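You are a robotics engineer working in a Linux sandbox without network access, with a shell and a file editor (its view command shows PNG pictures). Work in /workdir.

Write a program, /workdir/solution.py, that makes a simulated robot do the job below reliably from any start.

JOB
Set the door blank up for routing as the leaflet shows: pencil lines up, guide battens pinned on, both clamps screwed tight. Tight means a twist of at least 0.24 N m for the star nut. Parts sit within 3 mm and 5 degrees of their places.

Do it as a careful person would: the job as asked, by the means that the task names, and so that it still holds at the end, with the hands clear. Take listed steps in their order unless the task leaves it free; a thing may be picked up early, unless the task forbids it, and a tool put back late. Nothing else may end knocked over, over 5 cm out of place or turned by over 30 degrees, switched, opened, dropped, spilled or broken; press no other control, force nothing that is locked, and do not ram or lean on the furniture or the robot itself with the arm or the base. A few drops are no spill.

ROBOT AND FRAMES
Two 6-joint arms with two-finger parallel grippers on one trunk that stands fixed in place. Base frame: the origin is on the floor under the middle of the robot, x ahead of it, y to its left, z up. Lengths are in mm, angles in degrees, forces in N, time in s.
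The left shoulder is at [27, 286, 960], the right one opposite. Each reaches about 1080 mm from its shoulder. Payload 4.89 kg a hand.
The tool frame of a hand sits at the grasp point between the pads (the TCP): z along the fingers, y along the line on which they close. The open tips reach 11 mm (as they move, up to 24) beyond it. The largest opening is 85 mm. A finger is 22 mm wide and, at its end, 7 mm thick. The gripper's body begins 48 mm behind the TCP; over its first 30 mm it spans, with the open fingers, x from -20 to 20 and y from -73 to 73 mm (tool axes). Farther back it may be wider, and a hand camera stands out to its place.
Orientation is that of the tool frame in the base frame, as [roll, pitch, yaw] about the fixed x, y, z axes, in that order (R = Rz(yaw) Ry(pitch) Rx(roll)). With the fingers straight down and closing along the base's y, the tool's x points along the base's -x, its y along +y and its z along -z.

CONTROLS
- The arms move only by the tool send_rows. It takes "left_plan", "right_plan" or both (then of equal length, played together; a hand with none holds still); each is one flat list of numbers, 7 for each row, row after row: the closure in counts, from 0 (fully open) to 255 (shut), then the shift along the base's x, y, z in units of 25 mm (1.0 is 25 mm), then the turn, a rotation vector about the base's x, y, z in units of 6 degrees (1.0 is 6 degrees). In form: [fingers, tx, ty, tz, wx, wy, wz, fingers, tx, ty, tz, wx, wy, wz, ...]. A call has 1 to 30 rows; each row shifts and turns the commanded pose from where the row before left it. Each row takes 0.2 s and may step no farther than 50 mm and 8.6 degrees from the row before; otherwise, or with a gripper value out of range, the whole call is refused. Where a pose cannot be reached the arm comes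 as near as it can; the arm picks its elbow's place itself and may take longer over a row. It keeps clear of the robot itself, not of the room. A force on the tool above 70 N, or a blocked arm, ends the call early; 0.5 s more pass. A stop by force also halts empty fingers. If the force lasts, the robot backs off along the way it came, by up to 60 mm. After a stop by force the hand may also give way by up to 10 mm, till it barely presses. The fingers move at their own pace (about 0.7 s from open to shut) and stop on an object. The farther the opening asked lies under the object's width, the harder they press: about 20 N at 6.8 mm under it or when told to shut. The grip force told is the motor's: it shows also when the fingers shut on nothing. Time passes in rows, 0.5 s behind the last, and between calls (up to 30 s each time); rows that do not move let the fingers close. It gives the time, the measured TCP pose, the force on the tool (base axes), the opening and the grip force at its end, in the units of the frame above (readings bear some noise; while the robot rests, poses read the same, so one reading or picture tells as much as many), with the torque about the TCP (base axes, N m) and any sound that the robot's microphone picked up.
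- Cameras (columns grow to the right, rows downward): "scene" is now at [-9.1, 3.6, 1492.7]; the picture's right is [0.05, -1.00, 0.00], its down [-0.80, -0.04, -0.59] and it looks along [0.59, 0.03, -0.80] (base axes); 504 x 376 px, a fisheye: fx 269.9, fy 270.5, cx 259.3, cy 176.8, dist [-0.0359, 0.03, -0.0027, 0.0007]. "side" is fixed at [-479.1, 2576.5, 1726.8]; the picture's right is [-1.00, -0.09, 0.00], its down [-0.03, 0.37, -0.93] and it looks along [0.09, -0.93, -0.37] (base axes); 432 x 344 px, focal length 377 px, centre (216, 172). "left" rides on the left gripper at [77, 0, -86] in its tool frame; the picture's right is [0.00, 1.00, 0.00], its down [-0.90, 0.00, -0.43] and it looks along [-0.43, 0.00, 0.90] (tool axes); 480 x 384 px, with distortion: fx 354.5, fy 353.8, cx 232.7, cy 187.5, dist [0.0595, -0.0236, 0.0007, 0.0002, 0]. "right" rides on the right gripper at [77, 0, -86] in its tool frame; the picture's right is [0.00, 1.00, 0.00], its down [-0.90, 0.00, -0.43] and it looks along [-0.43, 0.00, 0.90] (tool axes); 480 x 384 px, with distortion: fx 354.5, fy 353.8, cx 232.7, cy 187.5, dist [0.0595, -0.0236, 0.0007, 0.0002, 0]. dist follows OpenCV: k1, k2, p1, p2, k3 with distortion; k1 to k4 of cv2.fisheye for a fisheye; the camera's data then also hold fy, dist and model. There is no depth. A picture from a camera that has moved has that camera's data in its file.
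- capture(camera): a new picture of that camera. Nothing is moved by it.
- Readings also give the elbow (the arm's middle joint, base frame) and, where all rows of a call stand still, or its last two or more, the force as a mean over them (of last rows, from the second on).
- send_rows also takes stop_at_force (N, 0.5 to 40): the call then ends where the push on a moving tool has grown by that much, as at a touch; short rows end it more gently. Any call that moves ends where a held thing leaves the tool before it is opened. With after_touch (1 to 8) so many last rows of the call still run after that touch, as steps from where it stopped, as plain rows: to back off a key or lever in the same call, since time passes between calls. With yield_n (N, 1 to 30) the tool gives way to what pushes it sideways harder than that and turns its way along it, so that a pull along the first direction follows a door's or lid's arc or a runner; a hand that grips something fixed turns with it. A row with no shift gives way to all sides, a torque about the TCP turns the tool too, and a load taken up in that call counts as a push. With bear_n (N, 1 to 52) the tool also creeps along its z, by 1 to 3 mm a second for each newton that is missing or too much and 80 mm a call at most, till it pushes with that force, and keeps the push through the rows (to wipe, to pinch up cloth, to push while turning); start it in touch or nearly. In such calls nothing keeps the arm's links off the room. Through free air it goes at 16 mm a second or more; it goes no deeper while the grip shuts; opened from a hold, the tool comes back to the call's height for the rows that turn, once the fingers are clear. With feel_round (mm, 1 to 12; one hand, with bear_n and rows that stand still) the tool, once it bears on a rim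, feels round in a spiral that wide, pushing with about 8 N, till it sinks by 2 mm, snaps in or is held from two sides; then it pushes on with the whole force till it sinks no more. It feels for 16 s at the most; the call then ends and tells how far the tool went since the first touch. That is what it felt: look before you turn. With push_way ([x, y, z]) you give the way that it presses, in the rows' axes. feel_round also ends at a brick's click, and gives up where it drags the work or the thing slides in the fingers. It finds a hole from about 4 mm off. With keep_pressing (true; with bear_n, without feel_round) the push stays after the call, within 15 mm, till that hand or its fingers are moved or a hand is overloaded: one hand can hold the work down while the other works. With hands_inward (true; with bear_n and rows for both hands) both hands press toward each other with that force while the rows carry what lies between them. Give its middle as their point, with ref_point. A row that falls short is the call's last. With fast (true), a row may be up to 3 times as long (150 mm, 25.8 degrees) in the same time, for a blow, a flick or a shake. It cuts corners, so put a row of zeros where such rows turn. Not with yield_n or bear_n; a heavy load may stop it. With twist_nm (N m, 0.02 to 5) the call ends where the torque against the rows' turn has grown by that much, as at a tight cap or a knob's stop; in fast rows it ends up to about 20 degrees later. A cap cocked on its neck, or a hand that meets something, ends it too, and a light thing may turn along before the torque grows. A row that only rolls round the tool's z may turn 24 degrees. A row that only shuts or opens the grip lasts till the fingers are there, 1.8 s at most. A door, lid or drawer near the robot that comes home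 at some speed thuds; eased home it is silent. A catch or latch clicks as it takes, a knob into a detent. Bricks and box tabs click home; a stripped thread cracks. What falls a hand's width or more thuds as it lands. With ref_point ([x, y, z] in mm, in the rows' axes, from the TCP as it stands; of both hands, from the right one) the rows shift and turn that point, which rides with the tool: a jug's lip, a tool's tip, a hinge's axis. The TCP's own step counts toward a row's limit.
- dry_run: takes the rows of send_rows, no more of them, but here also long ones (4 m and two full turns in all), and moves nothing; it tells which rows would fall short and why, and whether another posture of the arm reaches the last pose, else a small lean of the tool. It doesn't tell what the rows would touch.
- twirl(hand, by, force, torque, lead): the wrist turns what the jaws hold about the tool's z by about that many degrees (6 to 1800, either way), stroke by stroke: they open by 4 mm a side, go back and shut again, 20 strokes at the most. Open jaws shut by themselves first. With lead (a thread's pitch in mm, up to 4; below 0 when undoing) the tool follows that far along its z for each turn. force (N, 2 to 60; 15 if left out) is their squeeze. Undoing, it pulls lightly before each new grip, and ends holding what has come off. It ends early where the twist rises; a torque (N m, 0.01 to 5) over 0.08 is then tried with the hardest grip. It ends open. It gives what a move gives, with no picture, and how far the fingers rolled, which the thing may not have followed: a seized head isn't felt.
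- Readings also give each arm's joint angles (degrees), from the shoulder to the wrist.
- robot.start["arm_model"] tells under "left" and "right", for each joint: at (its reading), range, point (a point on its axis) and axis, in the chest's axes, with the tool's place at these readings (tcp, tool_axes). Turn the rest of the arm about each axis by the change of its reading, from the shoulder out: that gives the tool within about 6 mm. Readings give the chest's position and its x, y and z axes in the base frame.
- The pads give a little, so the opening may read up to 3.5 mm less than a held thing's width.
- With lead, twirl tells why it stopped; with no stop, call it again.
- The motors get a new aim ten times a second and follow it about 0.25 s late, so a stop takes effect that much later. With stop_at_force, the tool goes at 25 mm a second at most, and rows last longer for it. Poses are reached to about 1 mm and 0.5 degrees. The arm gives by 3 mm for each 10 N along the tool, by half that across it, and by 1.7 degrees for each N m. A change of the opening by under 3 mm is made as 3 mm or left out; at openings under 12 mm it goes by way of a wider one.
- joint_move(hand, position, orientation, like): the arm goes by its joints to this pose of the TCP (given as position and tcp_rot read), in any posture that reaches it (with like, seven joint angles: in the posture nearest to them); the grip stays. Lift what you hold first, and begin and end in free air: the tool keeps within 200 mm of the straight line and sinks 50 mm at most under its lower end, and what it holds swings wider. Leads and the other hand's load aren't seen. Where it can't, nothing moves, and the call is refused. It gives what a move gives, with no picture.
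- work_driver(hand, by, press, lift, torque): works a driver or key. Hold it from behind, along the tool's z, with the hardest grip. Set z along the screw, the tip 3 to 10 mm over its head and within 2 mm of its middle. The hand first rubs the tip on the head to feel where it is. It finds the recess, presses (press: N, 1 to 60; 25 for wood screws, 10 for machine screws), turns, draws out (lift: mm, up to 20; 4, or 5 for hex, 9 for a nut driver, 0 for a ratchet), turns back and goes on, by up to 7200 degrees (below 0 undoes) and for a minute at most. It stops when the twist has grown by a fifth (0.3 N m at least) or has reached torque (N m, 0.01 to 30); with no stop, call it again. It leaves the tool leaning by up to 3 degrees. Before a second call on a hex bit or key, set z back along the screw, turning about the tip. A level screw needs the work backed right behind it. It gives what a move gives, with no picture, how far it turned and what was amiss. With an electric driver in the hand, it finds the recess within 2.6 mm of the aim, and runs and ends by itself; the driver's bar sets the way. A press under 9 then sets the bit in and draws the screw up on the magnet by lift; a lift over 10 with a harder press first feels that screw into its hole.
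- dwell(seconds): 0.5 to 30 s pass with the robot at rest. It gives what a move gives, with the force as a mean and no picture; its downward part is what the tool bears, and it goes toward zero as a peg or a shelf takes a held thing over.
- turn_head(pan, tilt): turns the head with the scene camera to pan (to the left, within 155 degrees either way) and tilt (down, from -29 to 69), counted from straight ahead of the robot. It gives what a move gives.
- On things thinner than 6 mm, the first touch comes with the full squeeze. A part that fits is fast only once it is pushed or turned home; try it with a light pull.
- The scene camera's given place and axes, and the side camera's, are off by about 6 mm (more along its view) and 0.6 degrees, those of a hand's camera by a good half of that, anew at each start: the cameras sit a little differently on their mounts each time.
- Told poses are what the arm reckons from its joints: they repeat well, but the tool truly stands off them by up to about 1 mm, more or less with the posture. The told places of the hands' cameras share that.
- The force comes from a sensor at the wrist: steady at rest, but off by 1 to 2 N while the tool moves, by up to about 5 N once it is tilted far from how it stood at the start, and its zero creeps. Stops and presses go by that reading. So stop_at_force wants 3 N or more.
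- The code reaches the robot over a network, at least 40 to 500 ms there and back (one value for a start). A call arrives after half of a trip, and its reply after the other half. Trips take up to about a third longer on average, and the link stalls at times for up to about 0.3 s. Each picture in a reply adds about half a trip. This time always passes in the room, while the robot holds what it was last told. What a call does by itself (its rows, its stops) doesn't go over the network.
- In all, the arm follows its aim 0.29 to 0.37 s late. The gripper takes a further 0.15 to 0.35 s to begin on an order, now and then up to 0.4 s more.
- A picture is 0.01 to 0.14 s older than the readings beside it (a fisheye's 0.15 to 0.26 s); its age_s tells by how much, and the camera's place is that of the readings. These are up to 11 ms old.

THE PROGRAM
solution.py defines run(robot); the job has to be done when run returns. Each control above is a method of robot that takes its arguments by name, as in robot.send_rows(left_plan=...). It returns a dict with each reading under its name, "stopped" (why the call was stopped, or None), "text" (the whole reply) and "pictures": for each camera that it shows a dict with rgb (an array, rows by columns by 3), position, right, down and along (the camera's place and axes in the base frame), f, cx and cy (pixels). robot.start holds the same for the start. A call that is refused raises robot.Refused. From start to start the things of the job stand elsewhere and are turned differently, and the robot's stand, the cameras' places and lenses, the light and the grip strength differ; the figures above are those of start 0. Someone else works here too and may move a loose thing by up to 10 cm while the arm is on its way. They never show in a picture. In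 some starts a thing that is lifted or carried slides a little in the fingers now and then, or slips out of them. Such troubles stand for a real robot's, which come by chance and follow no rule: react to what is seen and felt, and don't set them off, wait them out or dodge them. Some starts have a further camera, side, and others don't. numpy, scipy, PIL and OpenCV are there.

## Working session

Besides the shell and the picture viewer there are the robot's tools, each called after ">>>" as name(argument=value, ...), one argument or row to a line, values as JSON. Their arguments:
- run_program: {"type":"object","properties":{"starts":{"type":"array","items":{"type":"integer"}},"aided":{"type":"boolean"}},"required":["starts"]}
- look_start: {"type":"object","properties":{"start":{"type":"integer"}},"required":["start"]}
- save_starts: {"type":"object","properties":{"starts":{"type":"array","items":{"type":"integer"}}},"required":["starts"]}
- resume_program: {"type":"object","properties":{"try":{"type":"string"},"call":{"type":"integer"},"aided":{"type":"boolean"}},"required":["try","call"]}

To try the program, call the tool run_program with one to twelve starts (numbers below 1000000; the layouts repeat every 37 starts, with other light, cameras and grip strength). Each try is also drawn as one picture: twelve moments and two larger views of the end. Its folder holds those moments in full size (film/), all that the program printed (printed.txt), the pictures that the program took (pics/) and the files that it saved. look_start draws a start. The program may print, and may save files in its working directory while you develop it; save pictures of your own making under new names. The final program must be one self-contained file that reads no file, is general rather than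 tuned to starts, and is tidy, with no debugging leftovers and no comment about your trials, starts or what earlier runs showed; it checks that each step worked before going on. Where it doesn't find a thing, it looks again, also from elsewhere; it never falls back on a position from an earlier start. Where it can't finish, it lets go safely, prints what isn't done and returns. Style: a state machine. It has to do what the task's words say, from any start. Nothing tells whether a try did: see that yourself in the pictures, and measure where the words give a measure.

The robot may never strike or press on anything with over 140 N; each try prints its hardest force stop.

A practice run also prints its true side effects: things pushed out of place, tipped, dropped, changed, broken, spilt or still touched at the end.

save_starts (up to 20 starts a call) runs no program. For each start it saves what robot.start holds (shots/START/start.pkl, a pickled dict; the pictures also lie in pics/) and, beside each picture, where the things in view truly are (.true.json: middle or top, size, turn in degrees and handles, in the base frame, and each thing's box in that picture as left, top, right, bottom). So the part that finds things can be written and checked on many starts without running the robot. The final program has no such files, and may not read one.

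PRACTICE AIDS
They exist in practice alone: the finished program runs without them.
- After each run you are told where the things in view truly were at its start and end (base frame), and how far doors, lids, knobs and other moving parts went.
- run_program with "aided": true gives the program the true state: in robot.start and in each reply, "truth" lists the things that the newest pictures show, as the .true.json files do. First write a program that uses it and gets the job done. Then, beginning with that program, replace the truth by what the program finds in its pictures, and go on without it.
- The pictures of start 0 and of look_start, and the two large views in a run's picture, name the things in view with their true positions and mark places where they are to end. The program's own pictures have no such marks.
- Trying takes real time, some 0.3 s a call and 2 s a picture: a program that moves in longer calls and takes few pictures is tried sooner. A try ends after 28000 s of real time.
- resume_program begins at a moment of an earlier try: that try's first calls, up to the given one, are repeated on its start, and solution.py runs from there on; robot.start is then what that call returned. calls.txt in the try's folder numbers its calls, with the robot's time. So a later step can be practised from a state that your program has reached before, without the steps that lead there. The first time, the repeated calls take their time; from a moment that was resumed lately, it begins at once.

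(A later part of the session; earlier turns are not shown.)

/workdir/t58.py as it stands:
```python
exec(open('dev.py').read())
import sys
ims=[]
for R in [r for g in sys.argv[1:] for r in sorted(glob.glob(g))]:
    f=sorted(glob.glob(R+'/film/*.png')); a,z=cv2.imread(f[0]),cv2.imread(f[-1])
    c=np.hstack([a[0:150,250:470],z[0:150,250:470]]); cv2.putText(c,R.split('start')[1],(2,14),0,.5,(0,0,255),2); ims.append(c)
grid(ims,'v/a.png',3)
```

View /workdir/v/a.png

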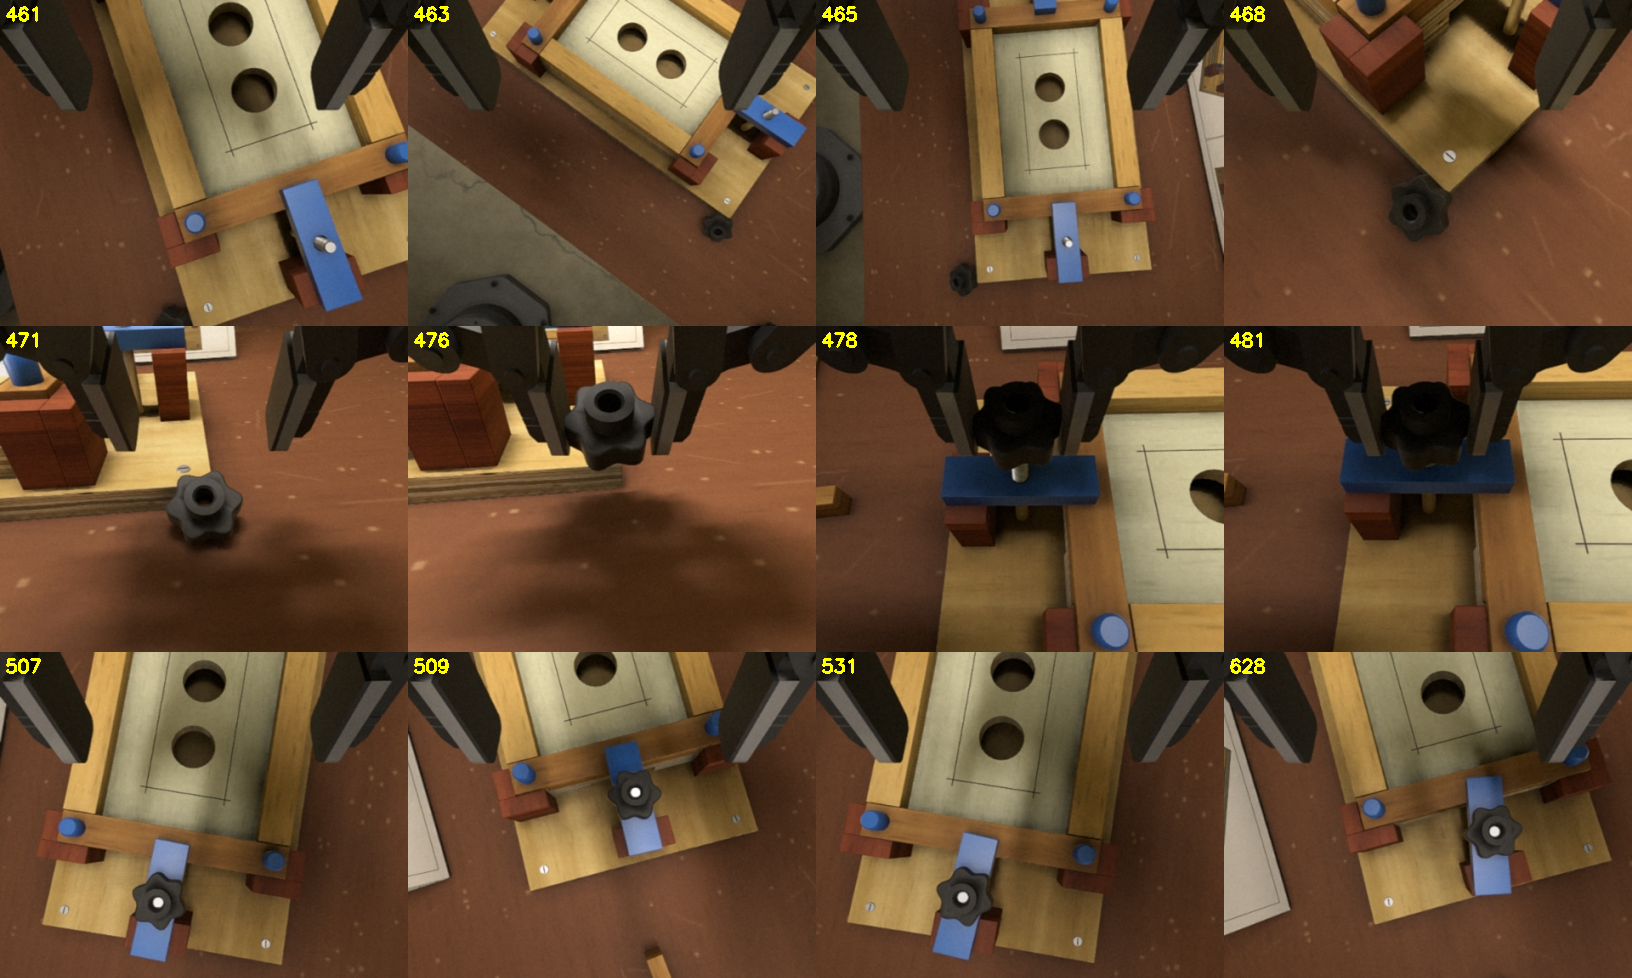

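```bash
cd /workdir && cat runs/038_start225/pics/471_left.json; echo; ls runs/038_start225/pics | grep png | sort -n | head -22 | tr '\n' ' '; echo; sed -n 111,251p src/c_view.py; grep -l 'SIGHT star nut 1\|star nut at ([^)]*) 1 ' runs/*/log.txt; cat src/z_drop.py
```

```text
{"position": [604.8, -173.5, 850.5], "right": [0.0809, 0.9964, 0.0228], "down": [0.5983, -0.0668, 0.7985], "along": [0.7972, -0.0509, -0.6016], "f": 354.5, "cx": 232.7, "cy": 187.5, "fy": 353.8, "dist": [0.0595, -0.0236, 0.0007, 0.0002, 0], "model": "radial", "age_s": 0.026}
000_left.png 000_right.png 000_scene.png 000_side.png 004_right.png 006_right.png 009_right.png 011_right.png 013_right.png 017_left.png 019_left.png 022_left.png 024_left.png 027_left.png 029_left.png 032_left.png 036_right.png 038_right.png 041_right.png 045_left.png 049_left.png 055_left.png 
    def rod(self, x, y, zs, radius):
        self.rods.append((np.array([x, y], float), zs, radius))

    def flank(self, x, y, zs, radii):
        """An upright cylinder or cone, of which pictures show the two sides."""
        heights = np.arange(zs[0] + 0.5, zs[1], 1.0)
        slope = (radii[1] - radii[0]) / (zs[1] - zs[0])
        self.flanks.append((np.array([x, y], float), heights, np.interp(heights, zs, radii), slope))

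    def edges(self, eye):
        """Edge points and tangents as seen from eye."""
        points, tangents = [self.points], [self.tangents]
        for middle, heights, radii, slope in self.flanks:
            towards = eye[:2] - middle
            sine = np.clip((radii[0] + slope * (eye[2] - heights[0])) / max(norm(towards), 1e-6), -0.99, 0.99)
            for side in (-1, 1):
                outward = unit(sine * towards + side * np.sqrt(1 - sine ** 2) * towards[::-1] * [-1, 1])
                points.append(np.c_[middle + radii[:, None] * outward, heights])
                tangents.append(np.tile(unit(np.r_[slope * outward, 1.0]), (len(heights), 1)))
        return np.vstack(points), np.vstack(tangents)

    def hulls(self):
        """The corners of each solid."""
        t = np.arange(12) * np.pi / 6
        return ([np.array(list(itertools.product(*box.T))) for box in self.boxes]
                + [np.array([(*(middle + radius * np.array([np.cos(a), np.sin(a)])), z) for a in t for z in zs])
                   for middle, zs, radius in self.rods])

    def hides(self, pose, points, eye, grow=-0.15):
        """Which points the solids, grown by so much, hide from the eye."""
        points, eye = pose.local(points), pose.local(eye)
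        ray = eye - points
        ray[np.abs(ray) < 1e-9] = 1e-9
        spans = []
        for low, high in self.boxes:
            a, b = (low - grow - points) / ray, (high + grow - points) / ray
            spans.append((np.minimum(a, b).max(1), np.maximum(a, b).min(1)))
        for middle, zs, radius in self.rods:
            offset, length = points[:, :2] - middle, (ray[:, :2] ** 2).sum(1)
            nearest = -(offset * ray[:, :2]).sum(1) / length
            half = np.sqrt(np.maximum(nearest ** 2 - ((offset ** 2).sum(1) - (radius + grow) ** 2) / length, 0))
            a, b = (zs[0] - grow - points[:, 2]) / ray[:, 2], (zs[1] + grow - points[:, 2]) / ray[:, 2]
            spans.append((np.maximum(nearest - half, np.minimum(a, b)), np.minimum(nearest + half, np.maximum(a, b))))
        return np.any([(near < far) & (far > 0) & (near < 1) for near, far in spans] + [np.zeros(len(ray), bool)], 0)


def rectangle(half_x, half_y):
    return [(-half_x, -half_y), (half_x, -half_y), (half_x, half_y), (-half_x, half_y)]


class Trace:
    """The visible edge points of a shape in a view, with the picture's contrast across each of them."""

    STEP = 0.5

    def __init__(self, view, shape, pose, others=(), reach=4.0, masked=True):
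        eye = view.camera.p
        points, tangents = shape.edges(pose.local(eye))
        placed = pose(points)
        pixels = view.project(placed)
        along = view.project(pose(points + tangents)) - pixels
        length = norm(along)
        scale = view.K[0, 0] / norm(placed - eye)
        keep = (view.shows if masked else view.inside)(pixels) & (length > 0.25 * scale) & ~shape.hides(pose, placed, eye)
        for other, where in others:
            keep[keep] = ~other.hides(where, placed[keep], eye)
        self.view, self.points, self.pixels = view, points[keep], pixels[keep]
        self.count, self.lengthwise = int(keep.sum()), np.abs(tangents[keep, 0]) > 0.9999
        along = along[keep] / length[keep, None]
        self.normals = along[:, ::-1] * [1, -1]
        self.offsets = np.arange(-reach - 1, reach + 1.01, self.STEP)
        if self.count == 0:
            self.contrast = self.slope = np.zeros((0, len(self.offsets)))
            return
        grid = self.pixels[:, None] + self.offsets[:, None] * self.normals[:, None]
        self.contrast, self.slope = (
            np.linalg.norm(np.gradient(sum(sample(image, grid + t * along[:, None]) for t in (-1.2, 0, 1.2)) / 3,
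                                       self.STEP, axis=1), axis=2) * view.inside(grid, 0)
            for image in (view.tone, view.level))

    @property
    def clearness(self):
        """How clearly, on the whole, the picture has an edge near each point."""
        best = self.contrast.max(1)
        return (best / (best + 0.12)).sum() / (self.count + 10)

    def peaks(self, expected, width):
        """For each point the offset of the clearest edge near the expected one, and its weight."""
        c, s, rows = self.contrast, self.slope, np.arange(self.count)
        peak = (s[:, 1:-1] >= s[:, :-2]) & (s[:, 1:-1] > s[:, 2:])
        clear = c[:, 1:-1] / (c[:, 1:-1] + 0.12)
        merit = peak * clear * np.exp(-0.5 * ((self.offsets[1:-1] - expected[:, None]) / width) ** 2)
        best = merit.argmax(1) + 1
        a, b, d = s[rows, best - 1], s[rows, best], s[rows, best + 1]
        found = self.offsets[best] + self.STEP * np.clip(0.5 * (a - d) / np.minimum(a - 2 * b + d, -1e-6), -0.5, 0.5)
        return found, np.clip((c[rows, best] - 0.02) / 0.08, 0, 1) * (merit.max(1) > 0)

    def shift(self, pose, camera=None):
        """How far across the edges the points move in the picture when the shape stands at pose."""
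        return ((self.view.project(pose(self.points), camera) - self.pixels) * self.normals).sum(1)


def settle_edges(traces, shifts, x, spread, widths):
    """Robust least squares on parameters x with prior spreads about zero; shifts(x) gives each trace's edge shifts."""
    x, spread = x.copy(), np.asarray(spread, float)
    free = np.flatnonzero(spread > 0)
    base = np.concatenate(shifts(x))
    jacobian = np.stack([(np.concatenate(shifts(x + np.eye(len(x))[i] * 0.05)) - base) / 0.05 for i in free], 1)
    for width in widths:
        expected = shifts(x)
        found, weight = (np.concatenate(v) for v in zip(*[t.peaks(e, 1.5 * width) for t, e in zip(traces, expected)]))
        miss = found - np.concatenate(expected)
        for _ in range(2):
            w = weight / (1 + (miss / width) ** 2) ** 2 / 0.6 ** 2
            normal = jacobian.T @ (jacobian * w[:, None]) + np.diag(spread[free] ** -2.0)
            step = np.linalg.solve(normal, jacobian.T @ (w * miss) - x[free] / spread[free] ** 2)
            x[free] += step
            miss = miss - jacobian @ step
    return x, weight * (np.abs(miss) < 1.0)


def passes(reach):
    """Search widths (pixels) of the passes of a fit, from coarse to fine."""
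    return [(r, (r / 2.2, r / 3, r / 4)) for r in (reach * 0.55 ** k for k in range(5)) if r > 4] + [(3, (1.4, 1, 0.7, 0.5))]


def fit_pose(shape, pose, views, spread, others=(), reach=6.0, pivot=None):
    """The pose near the given one at which the shape's edges match the views, and the share of them that do.

    The spread tells how freely it may shift and turn, in its own axes or in those of a pivot. Edges along the
    shape's length and across it count alike, so that a long thing cannot match at a wrong place along itself."""
    pivot = pivot or pose
    x, attached = np.zeros(6), pivot.inv() * pose
    for width, widths in passes(reach):
        traces = [t for t in (Trace(view, shape, pivot.nudged(x) * attached, others, width) for view in views) if t.count]
        if sum(t.count for t in traces) < 15:
            return pose, 0.0
        x, matched = settle_edges(traces, lambda v: [t.shift(pivot.nudged(v) * attached) for t in traces], x, spread, widths)
    lengthwise = np.concatenate([t.lengthwise for t in traces])
    shares = [matched[group].mean() for group in (lengthwise, ~lengthwise) if group.sum() >= 8]
    return pivot.nudged(x) * attached, float(np.mean(shares)) * min(1.0, len(matched) / 40)

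# dev: lets go of parts on the way, to practise finding and taking them again
TRIES_PER_PART=16
_send=Arm.send; _rng=np.random.default_rng(); _dropped=Counter()
DROP_KINDS={STRIP:0.4,DOOR:0.5,LONG:0.6,SHORT:0.6,PIN:0.5,BAR:0.7,NUT:0.8}
def _drop_send(self,poses,**options):
    j=JOB[0]
    if j.held is not None and STATE[0] in('carry','lay_down') and not options and len(poses)>6:
        key=(j.move.thing.kind,sum(t.seat is not None for t in j.bench.things))
        _dropped[key]+=1
        if _dropped[key]==1 and _rng.random()<DROP_KINDS.get(key[0],0):
            k=int(_rng.integers(1,len(poses)-3)); asked=self.asked; note('INDUCED',k,len(poses))
            rows=[]; last=self.pose
            for i,pose in enumerate(poses[:min(k+4,30)]):
                w=asked if i<min(k,26) else j.move.grip.width+7
                rows+=[float(np.clip((85-w)*3,0,255)),*(pose.p-last.p)/25,*to_rotvec(pose.R@last.R.T)/6]; last=pose
            self.reply=self.robot.send_rows(**{self.hand+'_plan':[float(v) for v in rows]})
            _send(self,[self.pose]*2)
            return False
    return _send(self,poses,**options)
Arm.send=_drop_send
```

```bash
cd /workdir && md5sum solution.py runs/038_start224/solution.py && wc -l src/*.py | grep -v y_resume; ls runs | tail -15; python3 t58.py 'runs/038_*'
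```

```text
49c30373574890a09f8ad3a6326b95c3  solution.py
49c30373574890a09f8ad3a6326b95c3  runs/038_start224/solution.py
   184 src/a_core.py
    51 src/b_arm.py
   251 src/c_view.py
   183 src/d_parts.py
   176 src/e_bench.py
   459 src/f_find.py
   310 src/g_plan.py
   566 src/h_job.py
    76 src/x_exp.py
    21 src/z_drop.py
     2 src/z_survey.py
    15 src/z_try.py
  2295 total
035_start223
036_start220
037_start220
038_start224
038_start225
038_start226
038_start227
038_start228
038_start229
038_start230
038_start231
038_start232
038_start233
038_start234
038_start235
```

```bash
cd /workdir && cat src/h_job.py
```

```text
# ---------------------------------------------------------------- the job

USUAL_TABLE_HEIGHT = 740.0
PARKED = {"left": hand_pose((440, 460, 1220)), "right": hand_pose((440, -370, 1220))}
SURVEY = {"right": ((700, -440), (930, -440), (930, -150), (700, -150)),
          "left": ((700, 440), (930, 440), (930, 150), (700, 150))}
PRESS_DOWN = [0.0, 0.0, -1.0]
PITCH, TIGHTENING_TORQUE = 1.25, 0.35
TRIES_PER_PART = 30

# A held part that stays this far over its seat has caught on something.
CAUGHT = {STRIP: 6.0, DOOR: 8.0, LONG: 7.0, SHORT: 4.5, PIN: 8.0, BAR: 5.0, NUT: 8.0}
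# How far aside from its seat, and how far over it, a part may be seen and still count as seated.
ASIDE = defaultdict(lambda: 2.9, {LONG: 1.9})
PROUD = defaultdict(lambda: 5.0, {SHORT: 4.5, PIN: 3.5, NUT: 2.8})
# The share of its edges that has to match for a part to count as found.
FOUND = defaultdict(lambda: 0.8, {PIN: 0.53})


def misfit(kind, pose, place):
    """How far a part stands aside from a place, and how far over it, at the most."""
    points = np.array([(0, 0, -10), (0, 0, 14)]) if kind in (PIN, NUT) else kind.skin[kind.skin[:, 2] == 0]
    misses = [place.local(variant(points)) - points for variant in variants(kind, pose)]
    return min((norm(miss[:, :2]).max(), miss[:, 2].max()) for miss in misses)


class Setback(Exception):
    """A step has failed; the job goes on from a fresh plan."""


class Job:
    """A state machine: each state is a method that returns the next one."""

    def __init__(self, robot):
        self.robot = robot
        self.arms = {hand: Arm(robot, hand) for hand in HANDS}
        self.arm = self.arms["right"]
        links, hand = posture("right", self.arm.pose)[2], self.arm.pose(ANY_OPENING)
        self.bench = Bench(USUAL_TABLE_HEIGHT, min(links[:, 1].min() - LINK_RADIUS - 1, hand[:, 1].min() - 13))
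        self.jigs = {}
        self.move = self.held = None
        self.tight = self.lines_up = False
        self.most_seated, self.tries, self.trouble = 0, 0, "too many tries"

    def run(self, state):
        endings = {self.give_up: self.park, self.park: self.report, self.report: None}
        while state:
            note(state.__name__)
            try:
                state = state()
            except (Setback, self.robot.Refused, ValueError, cv2.error) as why:
                note("SETBACK", why, "" if isinstance(why, Setback) else traceback.format_exc()[-700:])
                self.tries, self.trouble = self.tries + 1, why
                state = endings.get(state, self.recover)
            if state and state not in endings and self.tries > TRIES_PER_PART:
                state = self.give_up

    # -------- moving and looking

    def use(self, hand):
        """Makes this the working arm, after parking the other."""
        for other in self.arms.values():
            parked = PARKED[other.hand].moved((0, max(0.0, self.bench.wall + 235 - PARKED[other.hand].p[1]), 0))
            if other.hand != hand and norm(other.pose.p - parked.p) > 30:
                self.arm = other
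                if not self.travel(parked):
                    raise Setback("there was no way to park the %s arm" % other.hand)
        self.arm = self.arms[hand]
        self.bench.jig = self.jigs.get(hand, self.bench.jig)

    def travel(self, goal, opening=None):
        """Takes the working hand, with what it holds, to the goal by a free way; tells whether there was one."""
        arm, bench, carrying = self.arm, self.bench, self.held is not None
        if opening is not None and opening < arm.opening - 3:
            arm.grip(opening)
        skin = ANY_OPENING if (opening or 0) > arm.opening + 3 else np.vstack(hand_skin(round(arm.opening)))
        if carrying:
            bench, skin = bench.without(self.move.thing), np.vstack([skin, self.held(self.move.thing.kind.skin)])
        relief = Relief(bench)
        way = relief.route(arm.hand, arm.pose, goal, skin)
        if way is None:
            note("no way", arm.pose, goal)
            return False
        arm.asked = arm.asked if opening is None else opening
        rows = relief.low_rows(arm.hand, way, skin) if carrying else rows_along(arm.hand, way, 48.0)
        if not arm.send(rows + [goal]):
            note(arm.reply["stopped"], off(arm.pose, goal), [l for l in arm.reply["text"].split("\n") if "out of reach" in l])
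            raise Setback("the %s arm was stopped on its way" % arm.hand)
        if carrying:
            self.keep_hold()
        return True

    def withdraw(self):
        """Raises the hand until it could open wide."""
        arm, relief = self.arm, Relief(self.bench)
        way = [arm.pose]
        while len(way) < 8 and (len(way) < 3 or relief.gap(way[-1](ANY_OPENING), 8) < 9):
            way.append(way[-1].raised(20))
        arm.go(way[2], drawn_in(arm.hand, way[-1]))

    def look_at(self, target, distance, wanted=None, **choice):
        """A view of the target by the working hand, as a list: empty where it finds no place to look from."""
        tools = vantages(self.arm.hand, Relief(self.bench), np.array(target, float), distance, **choice)
        for tool in itertools.islice((tool for tool in tools if not (wanted and self.bench.screens(wanted, tool))), 6):
            if self.travel(tool, 85.0):
                return [self.arm.look()]
        return []

    def look_round(self, target, distance):
        """Two views of the target from places apart."""
        yaw, aside = 0.5 * stance(self.arm.pose)[0], 0.2 * distance * turn("z", 135 + 70 * self.tries)[:, 0]
        return [view for side in SIGNS for view in self.look_at(target + side * aside, distance, yaw=yaw)]

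    def scan(self):
        """Views of the whole table, from a little elsewhere after each setback."""
        views, shift = [], 45 * turn("z", 100 * self.tries)[:, 0] * bool(self.tries)
        for hand in ("right", "left"):
            self.use(hand)
            for x, y in SURVEY[hand]:
                views += self.look_at(shift + (x, y, self.bench.table), 400.0)
            if not any(view.hand == hand for view in views):
                raise Setback("the %s hand found no place to look from" % hand)
        return views

    # -------- getting to know the bench

    def find_wall(self):
        """The table's right edge tells how far the right arm may go."""
        self.use("right")
        views = self.look_at((780, -520, self.bench.table), 480.0)
        edge = views and table_edge(views, self.bench.table, 1)
        if edge:
            self.bench.wall = min(self.bench.wall, edge - 10)
        return self.survey

    def survey(self):
        """Finds the jig, learns from it how each hand's camera sits, and maps the table."""
        bench, views, jigs = self.bench, self.scan(), {}
        bench.jig = find_jig(views, bench.table)
        if bench.jig is None:
            raise Setback("the jig was not found")
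        for hand, side in (("left", 1), ("right", -1)):
            self.use(hand)
            own = [view for view in views if view.hand == hand]
            for yaw in (70, 0, -75):
                own += self.look_at(bench.jig((-20, side * 50, 15)), 300.0, yaw=side * yaw, yaws=(0, 10, -10))
            self.arm.mount, jigs[hand], support = calibrate(own, bench.jig)
            note(hand, self.arm.mount.p - MOUNT.p, jigs[hand], support)
            if support < 0.7:
                raise Setback("the jig's edges don't match in the %s hand's pictures" % hand)
        bench.jig, bench.table = jigs["right"], np.mean([jig.p[2] for jig in jigs.values()]) - BOARD
        wall, bench.front = (table_edge(views, bench.table, axis) for axis in (1, 0))
        if wall is None or bench.front is None:
            raise Setback("the table's edges were not found")
        bench.wall, self.jigs = wall - 15, jigs
        self.take_stock(views)
        return self.choose

    def take_stock(self, views):
        for kinds in (FLAT_KINDS, (PIN,)):
            find_things(views, self.bench, kinds)
            map_clutter(views, self.bench)
        note(self.bench.table, self.bench.wall, self.bench.front, len(self.bench.things))

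    def search(self):
        """Looks over the whole table again, and on the jig for the parts that are still missing."""
        bench, views = self.bench, self.scan()
        refresh(views, bench)
        self.take_stock(views)
        missing = [kind for kind in ORDER if bench.missing(kind) > 0]
        views = self.look_round(bench.jig((0, 0, 30)), 420.0) if missing else []
        for kind in missing if views else ():
            found = locate(kind.postures, views, bench, bench.jig, 150.0)
            bench.things += [thing for thing in found[:1] if thing.support > FOUND[kind] - 0.08]
        kind = self.next_seat()[0]
        if not bench.loose(kind):
            self.tries += 6
            raise Setback("a %s was not found" % kind.name)
        return self.choose

    # -------- taking a part

    def next_seat(self, kinds=ORDER):
        filled = [thing.seat for thing in self.bench.things]
        return next(((kind, seat) for kind in kinds for seat in kind.seats if seat not in filled), (None, None))

    def plan(self, things):
        """Plans a move for one of these things; where there is none, they have to be looked for anew."""
        kind = things[0].kind.proper
        self.move = best_move(self.bench, things, self.next_seat([kind])[1], aside=kind is not self.next_seat()[0])
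        if self.move is None:
            note("NO GRIP")
            self.bench.things = [thing for thing in self.bench.things if thing not in things]
            self.tries, self.trouble = self.tries + 3, "no grip was found for a " + kind.name
        return self.move is not None

    def choose(self):
        seated = len(self.bench.things) - len(self.bench.loose())
        if seated > self.most_seated:
            self.most_seated, self.tries = seated, 0
        self.move, self.tight, self.tries = None, False, self.tries + 1
        kind, seat = self.next_seat()
        if kind is None:
            return self.park
        things = self.bench.over(kind, seat)[:1] or self.bench.loose(kind)
        if not things or not self.plan(things):
            return self.search
        note(self.move.hand, self.move.thing, KNAME[self.move.thing.kind].count("*"), stance(self.move.tool), "cost %.1f" % self.move.cost, self.move.seat)
        return self.approach

    def approach(self):
        """Looks at the thing from above, and once more from just over the grip, as it may have been moved."""
        bench, thing = self.bench, self.move.thing
        self.use(self.move.hand)
        views = self.look_at(thing.pose.p, 170.0 + 0.55 * thing.kind.size[0], thing, yaw=stance(self.move.tool)[0] * 0.6)
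        count = len(bench.loose(thing.kind.proper))
        if views and thing in refresh(views, bench, thing):
            return self.check if len(bench.loose(thing.kind.proper)) < count else self.choose
        if not self.plan([thing]):
            return self.search
        move = self.move
        self.use(move.hand)
        if not self.travel(move.tool.raised(HOVER), move.opening):
            raise Setback("there was no way to the " + thing.kind.name)
        kind, before = thing.kind, move.tool
        there = bench.screens(thing, self.arm.pose) or refit(thing, [self.arm.look()], bench)
        if not there or thing.kind is not kind or norm(move.tool.p - before.p) > 3:
            raise Setback("the %s has moved" % thing.kind.name)
        note(thing, move.tool.p - before.p, stance(move.tool), move.opening)
        return self.grasp if move.grip.width else self.shove

    def shove(self):
        """Sets the shut fingertips down behind the thing and pushes it along."""
        move, arm = self.move, self.arm
        arm.go(move.tool.raised(20))
        arm.go(move.tool, step=5.0, stop_at_force=4.0)
        note("at", off(arm.pose, move.tool), arm.force)
        if arm.pose.p[2] > move.tool.p[2] + 1.5:
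            raise Setback("the fingers did not get behind the " + move.thing.kind.name)
        start, (shift, _) = arm.pose, move.shoved(move.distance + Shove.GAP)
        arm.go(move.tool.moved(shift), step=5.0, stop_at_force=10.0)
        note("shoved", move.grip.family[1], move.grip.steer, move.distance, arm.reply["stopped"] is None, norm(arm.pose.p - start.p), arm.force)
        move.thing.pose = move.shoved(max(0.0, norm(arm.pose.p - start.p) - Shove.GAP))[1]
        self.bench.failed_grips[move.grip.family] += 1
        arm.go(arm.pose.moved(-3 * unit(shift)))
        self.withdraw()
        return self.choose

    def holding(self):
        width = self.move.grip.width
        return max(1.5, width - 4) < self.arm.opening < width + 4

    def keep_hold(self):
        if not self.holding():
            raise Setback("the %s slipped out" % self.move.thing.kind.name)

    def grasp(self):
        move, arm = self.move, self.arm
        arm.go(move.tool.raised(24))
        if arm.go(move.tool, step=8.0, stop_at_force=5.0) or arm.pose.p[2] < move.tool.p[2] + 1.0:
            note("at", off(arm.pose, move.tool))
            miss = move.tool.local(arm.pose.p) * [1, 0, 1]
            arm.grip(max(0.0, move.grip.width - 10))
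            note("width", arm.opening, arm.force)
            if self.holding():
                self.held, move.thing.seat = move.grip.pose.inv().moved(-miss), None
                arm.go(arm.pose.raised(HOVER - 12), step=12.0)
                if move.thing.kind is DOOR and not self.bench.loose(REST):
                    self.bench.things.append(Thing(REST, move.thing.pose.at_height(self.bench.table)))
                self.keep_hold()
                return self.carry if move.seat else self.turn_over if move.way else self.lay_down
            arm.grip(move.opening)
        raise Setback("the grip on the %s missed" % move.thing.kind.name)

    def lay_down(self):
        """Lays the held thing on the place planned for it, else on any free one or back where it was."""
        move, arm, bench = self.move, self.arm, self.bench
        relief, kind = Relief(bench.without(move.thing)), move.thing.kind
        others = itertools.islice(free_places(relief, kind, arm.pose), 40)
        places = [move.target] * (move.seat is None) + [place for other in others for place in variants(kind, other)]
        places.insert(0 if kind is DOOR and move.seat else len(places), move.source)
        for hold, place in itertools.product((self.held.inv(), move.grip.pose), places):
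            goal = resting(bench, place * hold, move.grip)
            cost, opening = hold_cost(relief, arm.hand, goal, move.grip)
            if cost < 6 and self.travel(goal.raised(20)):
                arm.go(goal.raised(0.3), step=4.0, stop_at_force=4.0)
                move.thing.pose, self.held = place, None
                arm.grip(opening)
                self.withdraw()
                return self.inspect if move.seat else self.choose
        raise Setback("there was no place to lay the %s down" % kind.name)

    def turn_over(self):
        """Sets a part that had fallen over down again, turned back, and draws the fingers out from under it."""
        move, arm = self.move, self.arm
        if not self.travel(move.way[0]):
            raise Setback("there was no way to turn the %s over" % move.thing.kind.name)
        arm.go(*move.way[1:], step=12.0, stop_at_force=15.0)
        note("turned", arm.reply["stopped"] is None, off(arm.pose, move.way[-1]), arm.force, arm.opening)
        move.thing.pose, self.held = move.target, None
        arm.grip(move.release)
        arm.go(arm.pose * Pose((0, 0, -25)), step=10.0)
        self.withdraw()
        return self.check

    # -------- putting a part into its seat

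    def feel_load(self, view):
        """Measures how the thing sits between the pads."""
        thing, known = self.move.thing, view.tool * self.held
        pose, support = fit_in_hand(thing.kind, view, known, self.bench.without(thing).models())
        note("in hand", off(pose, known), "%.2f" % support)
        if support > 0.55:
            self.held = view.tool.inv() * pose

    def over_seat(self, inward, height, offset=(0, 0)):
        """The tool's pose that has the held part at a point of its way into the seat."""
        move = self.move
        toward = -np.sign(move.seat.p) * ((0, 1, 0) if move.thing.kind is SHORT else (1, 0, 0))
        return self.bench.jig * move.target.moved(inward * toward + (*offset, height)) * self.held.inv()

    def carry(self):
        kind = self.move.thing.kind
        if kind is not PIN:
            self.feel_load(self.arm.look())
        inward, height = WAYS_IN[kind][0]
        if not self.travel(self.over_seat(inward, height + 4)):
            raise Setback("there was no way to the seat of the " + kind.name)
        return self.insert if kind is PIN else self.seat

    def sight_seat(self):
        """Measures the held part and the jig afresh from where the hand hovers."""
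        move, arm, bench = self.move, self.arm, self.bench
        view = arm.look()
        self.feel_load(view)
        others = bench.without(move.thing).models()[1:] + [(move.thing.kind.shape, view.tool * self.held)]
        jig, support = fit_pose(JIG.shape, self.jigs[arm.hand], [view], (0.4, 0.4, 0.3, 0, 0, 0.1), others, 4.0)
        note("jig", off(jig, self.jigs[arm.hand]), "%.2f" % support)
        bench.jig = jig if support > 0.6 else self.jigs[arm.hand]
        relief, last = Relief(bench.without(move.thing)), self.over_seat(*WAYS_IN[move.thing.kind][-1])
        if not relief.reaches(arm.hand, last, 0.0) or not relief.room(last.raised(1.5), move.grip.width):
            raise Setback("the %s has slid too far in the fingers" % move.thing.kind.name)

    def feel_about(self, middle, radius):
        """Bears lightly on a part that has caught and circles round the middle, so that it drops in."""
        z, rows = self.arm.pose.p[2], []
        for i in range(24):
            size, angle = radius * min(1.0, (i + 2) / 14, (23 - i) / 3), i * np.pi / 3.5
            swing = turn("z", 0.3 * size * np.sin(1.7 * angle))
            rows.append(Pose((*(middle.p[:2] + size * np.array([np.cos(angle), np.sin(angle)])), z), swing @ middle.R))
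        self.arm.send(rows, bear_n=5.0, push_way=PRESS_DOWN)

    def lower(self, inward, height):
        """Takes the held part to the next point of its way in; tells whether it got there."""
        arm, goal = self.arm, self.over_seat(inward, height)
        if arm.pose.p[2] < goal.p[2] + 1.5:
            return arm.go(goal, step=3.0)
        for radius in (1.2, 2.2, None):
            arm.go(goal, step=2.0, stop_at_force=4.5)
            note("   ", height, arm.reply["stopped"] is None, off(arm.pose, goal), arm.force)
            self.keep_hold()
            if arm.pose.p[2] < goal.p[2] + 1.2:
                return True
            if radius is None or self.move.thing.kind is NUT:
                return False
            self.feel_about(goal, radius)
            note("felt", arm.reply["stopped"], off(arm.pose, goal), arm.force)

    def is_down(self):
        """Whether all of the held part has come down to where it is to be let go."""
        self.keep_hold()
        move, view = self.move, self.arm.look()
        self.feel_load(view)
        kind = move.thing.kind
        place = (self.bench.jig * move.target).raised(WAYS_IN[kind][-1][1])
        miss = place.local(view.tool(self.held(kind.skin))) - kind.skin
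        note("miss", miss.min(0), miss.max(0))
        return miss[:, 2].max() < CAUGHT[kind]

    def seat(self):
        kind, arm = self.move.thing.kind, self.arm
        (inward, height), *way = WAYS_IN[kind]
        for _ in range(3):
            self.sight_seat()
            arm.go(self.over_seat(inward, height - 2), step=6.0)
            if all(self.lower(*point) for point in way) and kind is SHORT:
                self.feel_about(self.over_seat(0.3, 0), 1.1)
            if self.is_down():
                return self.release
            note("CAUGHT")
            arm.go(arm.pose.at_height(self.over_seat(inward, height + 4).p[2]), self.over_seat(inward, height + 4), step=12.0)
            self.keep_hold()
        raise Setback("the %s would not go into its seat" % kind.name)

    def insert(self):
        """Tries the pin's tip in its hole, then a little nearer and farther as the camera sees it."""
        arm = self.arm
        ahead = self.bench.jig.R.T @ unit(arm.pose.R[:, 2] * [1, 1, 0])
        for shift in (0, -2.5, 2.5, -5, 5):
            self.sight_seat()
            over, entered, deep = (self.over_seat(0, height, shift * ahead[:2]) for height in (28, 21, 11))
            arm.go(over, step=4.0)
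            if arm.go(entered, step=1.0, stop_at_force=3.5):
                arm.go(deep, step=2.0, stop_at_force=6.0)
            note(shift, arm.reply["stopped"] is None, off(arm.pose, deep), arm.force)
            if self.is_down():
                return self.release
            note("CAUGHT")
            arm.go(arm.pose.at_height(over.p[2] + 7), step=8.0)
            self.keep_hold()
        raise Setback("a pin would not go into its hole")

    def release(self):
        move = self.move
        move.thing.pose, move.placed, self.held = self.bench.jig * move.target, True, None
        self.arm.grip(move.release)
        self.withdraw()
        return {PIN: self.push_home, NUT: self.screw}.get(move.thing.kind, self.check)

    def push_home(self):
        """Presses on the pin's head with the lower corner of the shut fingertips."""
        move, arm = self.move, self.arm
        place = self.bench.jig * move.target
        home = Pose(place((0, 0, 14)), (place * move.grip.pose).R) * Pose((-11, 0, -tip_reach(0)))
        if not self.travel(home.raised(34), 0.0):
            raise Setback("there was no way to the pin's head")
        arm.go(home.raised(18))
        arm.go(home.raised(-4), step=2.0, stop_at_force=10.0)
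        note("pushed", arm.reply["stopped"] is None, arm.pose.p - home.p, arm.force)
        if arm.pose.p[2] > home.p[2] + 1.0:
            arm.send([arm.pose] * 10, bear_n=25.0, push_way=PRESS_DOWN)
            note("pushed harder", arm.pose.p - home.p, arm.force)
        self.withdraw()
        return self.check

    def screw(self):
        """Twirls the nut down its stud until the twist rises; one that has bound too high is first undone a little."""
        move, arm = self.move, self.arm
        home = self.bench.jig * move.target * move.grip.pose
        if not self.travel(home.raised(HOVER), move.release):
            raise Setback("there was no way to the nut")
        arm.go(home.raised(24))
        for _ in range(6):
            arm.go(home.raised(np.clip(arm.pose.p[2] - home.p[2], 0, 7)), step=4.0, stop_at_force=5.0)
            by, lead = (-720, -PITCH) if self.tight else (1800, PITCH)
            arm.reply = self.robot.twirl(hand=arm.hand, by=by, force=15, torque=TIGHTENING_TORQUE, lead=lead)
            arm.asked = arm.opening
            note(arm.reply["stopped"], arm.pose.p - home.p)
            self.tight = by > 0 and "twist" in (arm.reply["stopped"] or "")
            if self.tight:
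                break
        arm.grip(move.release)
        self.withdraw()
        return self.check

    # -------- checking

    def sight(self, thing, seat, views, spread=70.0):
        """A part as the views show it, about a seat or round where it was, and how far it is aside from and over the seat."""
        rest, kind, fits = self.bench.without(thing), thing.kind.proper, [Thing(thing.kind, thing.pose)]
        if seat:
            others, jig = rest.models(), self.jigs[self.arm.hand]
            jig, _ = fit_pose(JIG.shape, jig, views, (0.6, 0.6, 0.4, 0, 0, 0.1), others[1:] + [thing.model], 4.0)
            starts = [flat(0, 0, z) * spin for z in ((0, 7, 13) if kind in (PIN, NUT) else (0,)) for spin in kind.rests[:4]]
            freedom = (2, 2, 2, 1, 1, 8) if kind is NUT else (2, 2, 2, 0.7, 1.5, 1)
            fits += [Thing(kind, *fit_pose(kind.shape, jig * seat * start, views, freedom, others)) for start in starts]
        if views and not self.tight and ranked(fits)[0].support < 0.85:
            fits += locate([kind] if thing.seat else kind.postures, views, rest, thing.pose, spread)[:1]
        seen = ranked(fits)[0]
        note("SIGHT", kind.name, kind.postures.index(seen.kind), off(seen.pose, jig * seat) if seat else seen.pose, np.array([fit.support for fit in fits[1:]]))
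        return (seen, *(misfit(kind, seen.pose, jig * seat) if seat and seen.kind is kind else (np.inf, np.inf)))

    def review(self, views, leeway=0.0):
        """Seated parts that have been knocked aside count as loose again, with those that lie on them."""
        bench = self.bench
        for thing in [t for t in bench.things if t.seat and t.kind in (LONG, SHORT, BAR) and t is not self.move.thing]:
            above = [t for t in bench.over(thing.kind, thing.seat) if t.seat] if thing.seat else ()
            if (thing.seat and not any(t.kind in (PIN, NUT) for t in above)
                    and colour_share(thing, views, bench.without(thing).models())[0] > 0.6):
                seen, aside, _ = self.sight(thing, thing.seat, views)
                if seen.support > 0.75 and aside > ASIDE[thing.kind] + leeway and norm(seen.pose.p - thing.pose.p) > 1.5:
                    note("KNOCKED", aside)
                    thing.kind, thing.pose = seen.kind, seen.pose
                    for loosened in [thing] + above:
                        loosened.seat = None

    def inspect(self):
        self.review(self.look_round(self.bench.jig((0, 0, 30)), 380.0))
        return self.check

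    def check(self):
        """Looks where the part has come to rest: in its seat, part way in, or somewhere about."""
        move, bench, thing, kind = self.move, self.bench, self.move.thing, self.move.thing.kind.proper
        seat = move.seat if move.seat and norm(thing.pose.p[:2] - (bench.jig * move.seat).p[:2]) < 60 else None
        sure, sightings = min(FOUND[kind], 0.65 if move.placed else 1.0), []
        for distance, spread in ((200.0 + 0.5 * kind.size[0], 70.0), (320.0 + 0.4 * kind.size[0], 110.0), (480.0, 150.0)):
            views = self.look_round(thing.pose.p, distance)
            sightings.append(self.sight(thing, seat, views, spread))
            seen, aside, over = max(sightings, key=lambda sighting: sighting[0].support)
            if seen.support > sure:
                break
        bench.things = bench.without(thing).things
        if seen.support < sure - 0.08:
            raise Setback("the %s was not found again" % kind.name)
        thing.kind, thing.pose = seen.kind, seen.pose
        bench.things.append(thing)
        if kind is DOOR:
            self.lines_up = shows_pencil_lines(thing, views)
        if aside < ASIDE[kind] and over < PROUD[kind] and (self.tight or kind is not NUT):
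            thing.pose, thing.seat = seen.pose if kind is NUT else bench.jig * seat, seat
            bench.failed_grips.clear()
        elif aside < ASIDE[kind] and (kind is NUT or kind is PIN and bench.failed_grips[move.grip.family] < 2):
            self.tries += 5
            bench.failed_grips[move.grip.family] += 1
            return self.screw if kind is NUT else self.push_home
        self.review(views, 1.0)
        return self.choose

    # -------- setbacks and the end

    def recover(self):
        if not self.jigs:
            self.tries += 6
            return self.survey
        if self.move:
            self.bench.failed_grips[self.move.grip.family] += 1
        if self.held is not None and self.holding():
            self.arm.go(drawn_in(self.arm.hand, self.arm.pose.raised(15)), step=12.0)
            return self.lay_down
        fell, self.held = self.held and self.arm.pose * self.held, None
        self.withdraw()
        if fell:
            note("FELL", fell)
            self.move.thing.pose = fell.at_height(min(fell.p[2], self.bench.table + 60))
        return self.check if fell else self.choose

    def give_up(self):
        """Sets down whatever is held where the hand is."""
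        print("Gave up:", self.trouble)
        arm, held, self.held = self.arm, self.held, None
        if held is not None:
            arm.go(arm.pose.at_height(self.bench.table), step=4.0, stop_at_force=4.0)
            arm.grip(self.move.opening)
        self.withdraw()
        return self.park

    def park(self):
        self.use("left")
        self.use("right")
        return self.report

    def report(self):
        for kind in ORDER:
            missing = len(kind.seats) - sum(t.kind is kind and t.seat is not None for t in self.bench.things)
            if missing:
                print("Not done: %d x %s" % (missing, kind.name))
        if not self.lines_up:
            print("Not done: the pencil lines were not seen on the door's upper face")
        return None


def run(robot):
    job = Job(robot)
    job.run(job.find_wall)
```

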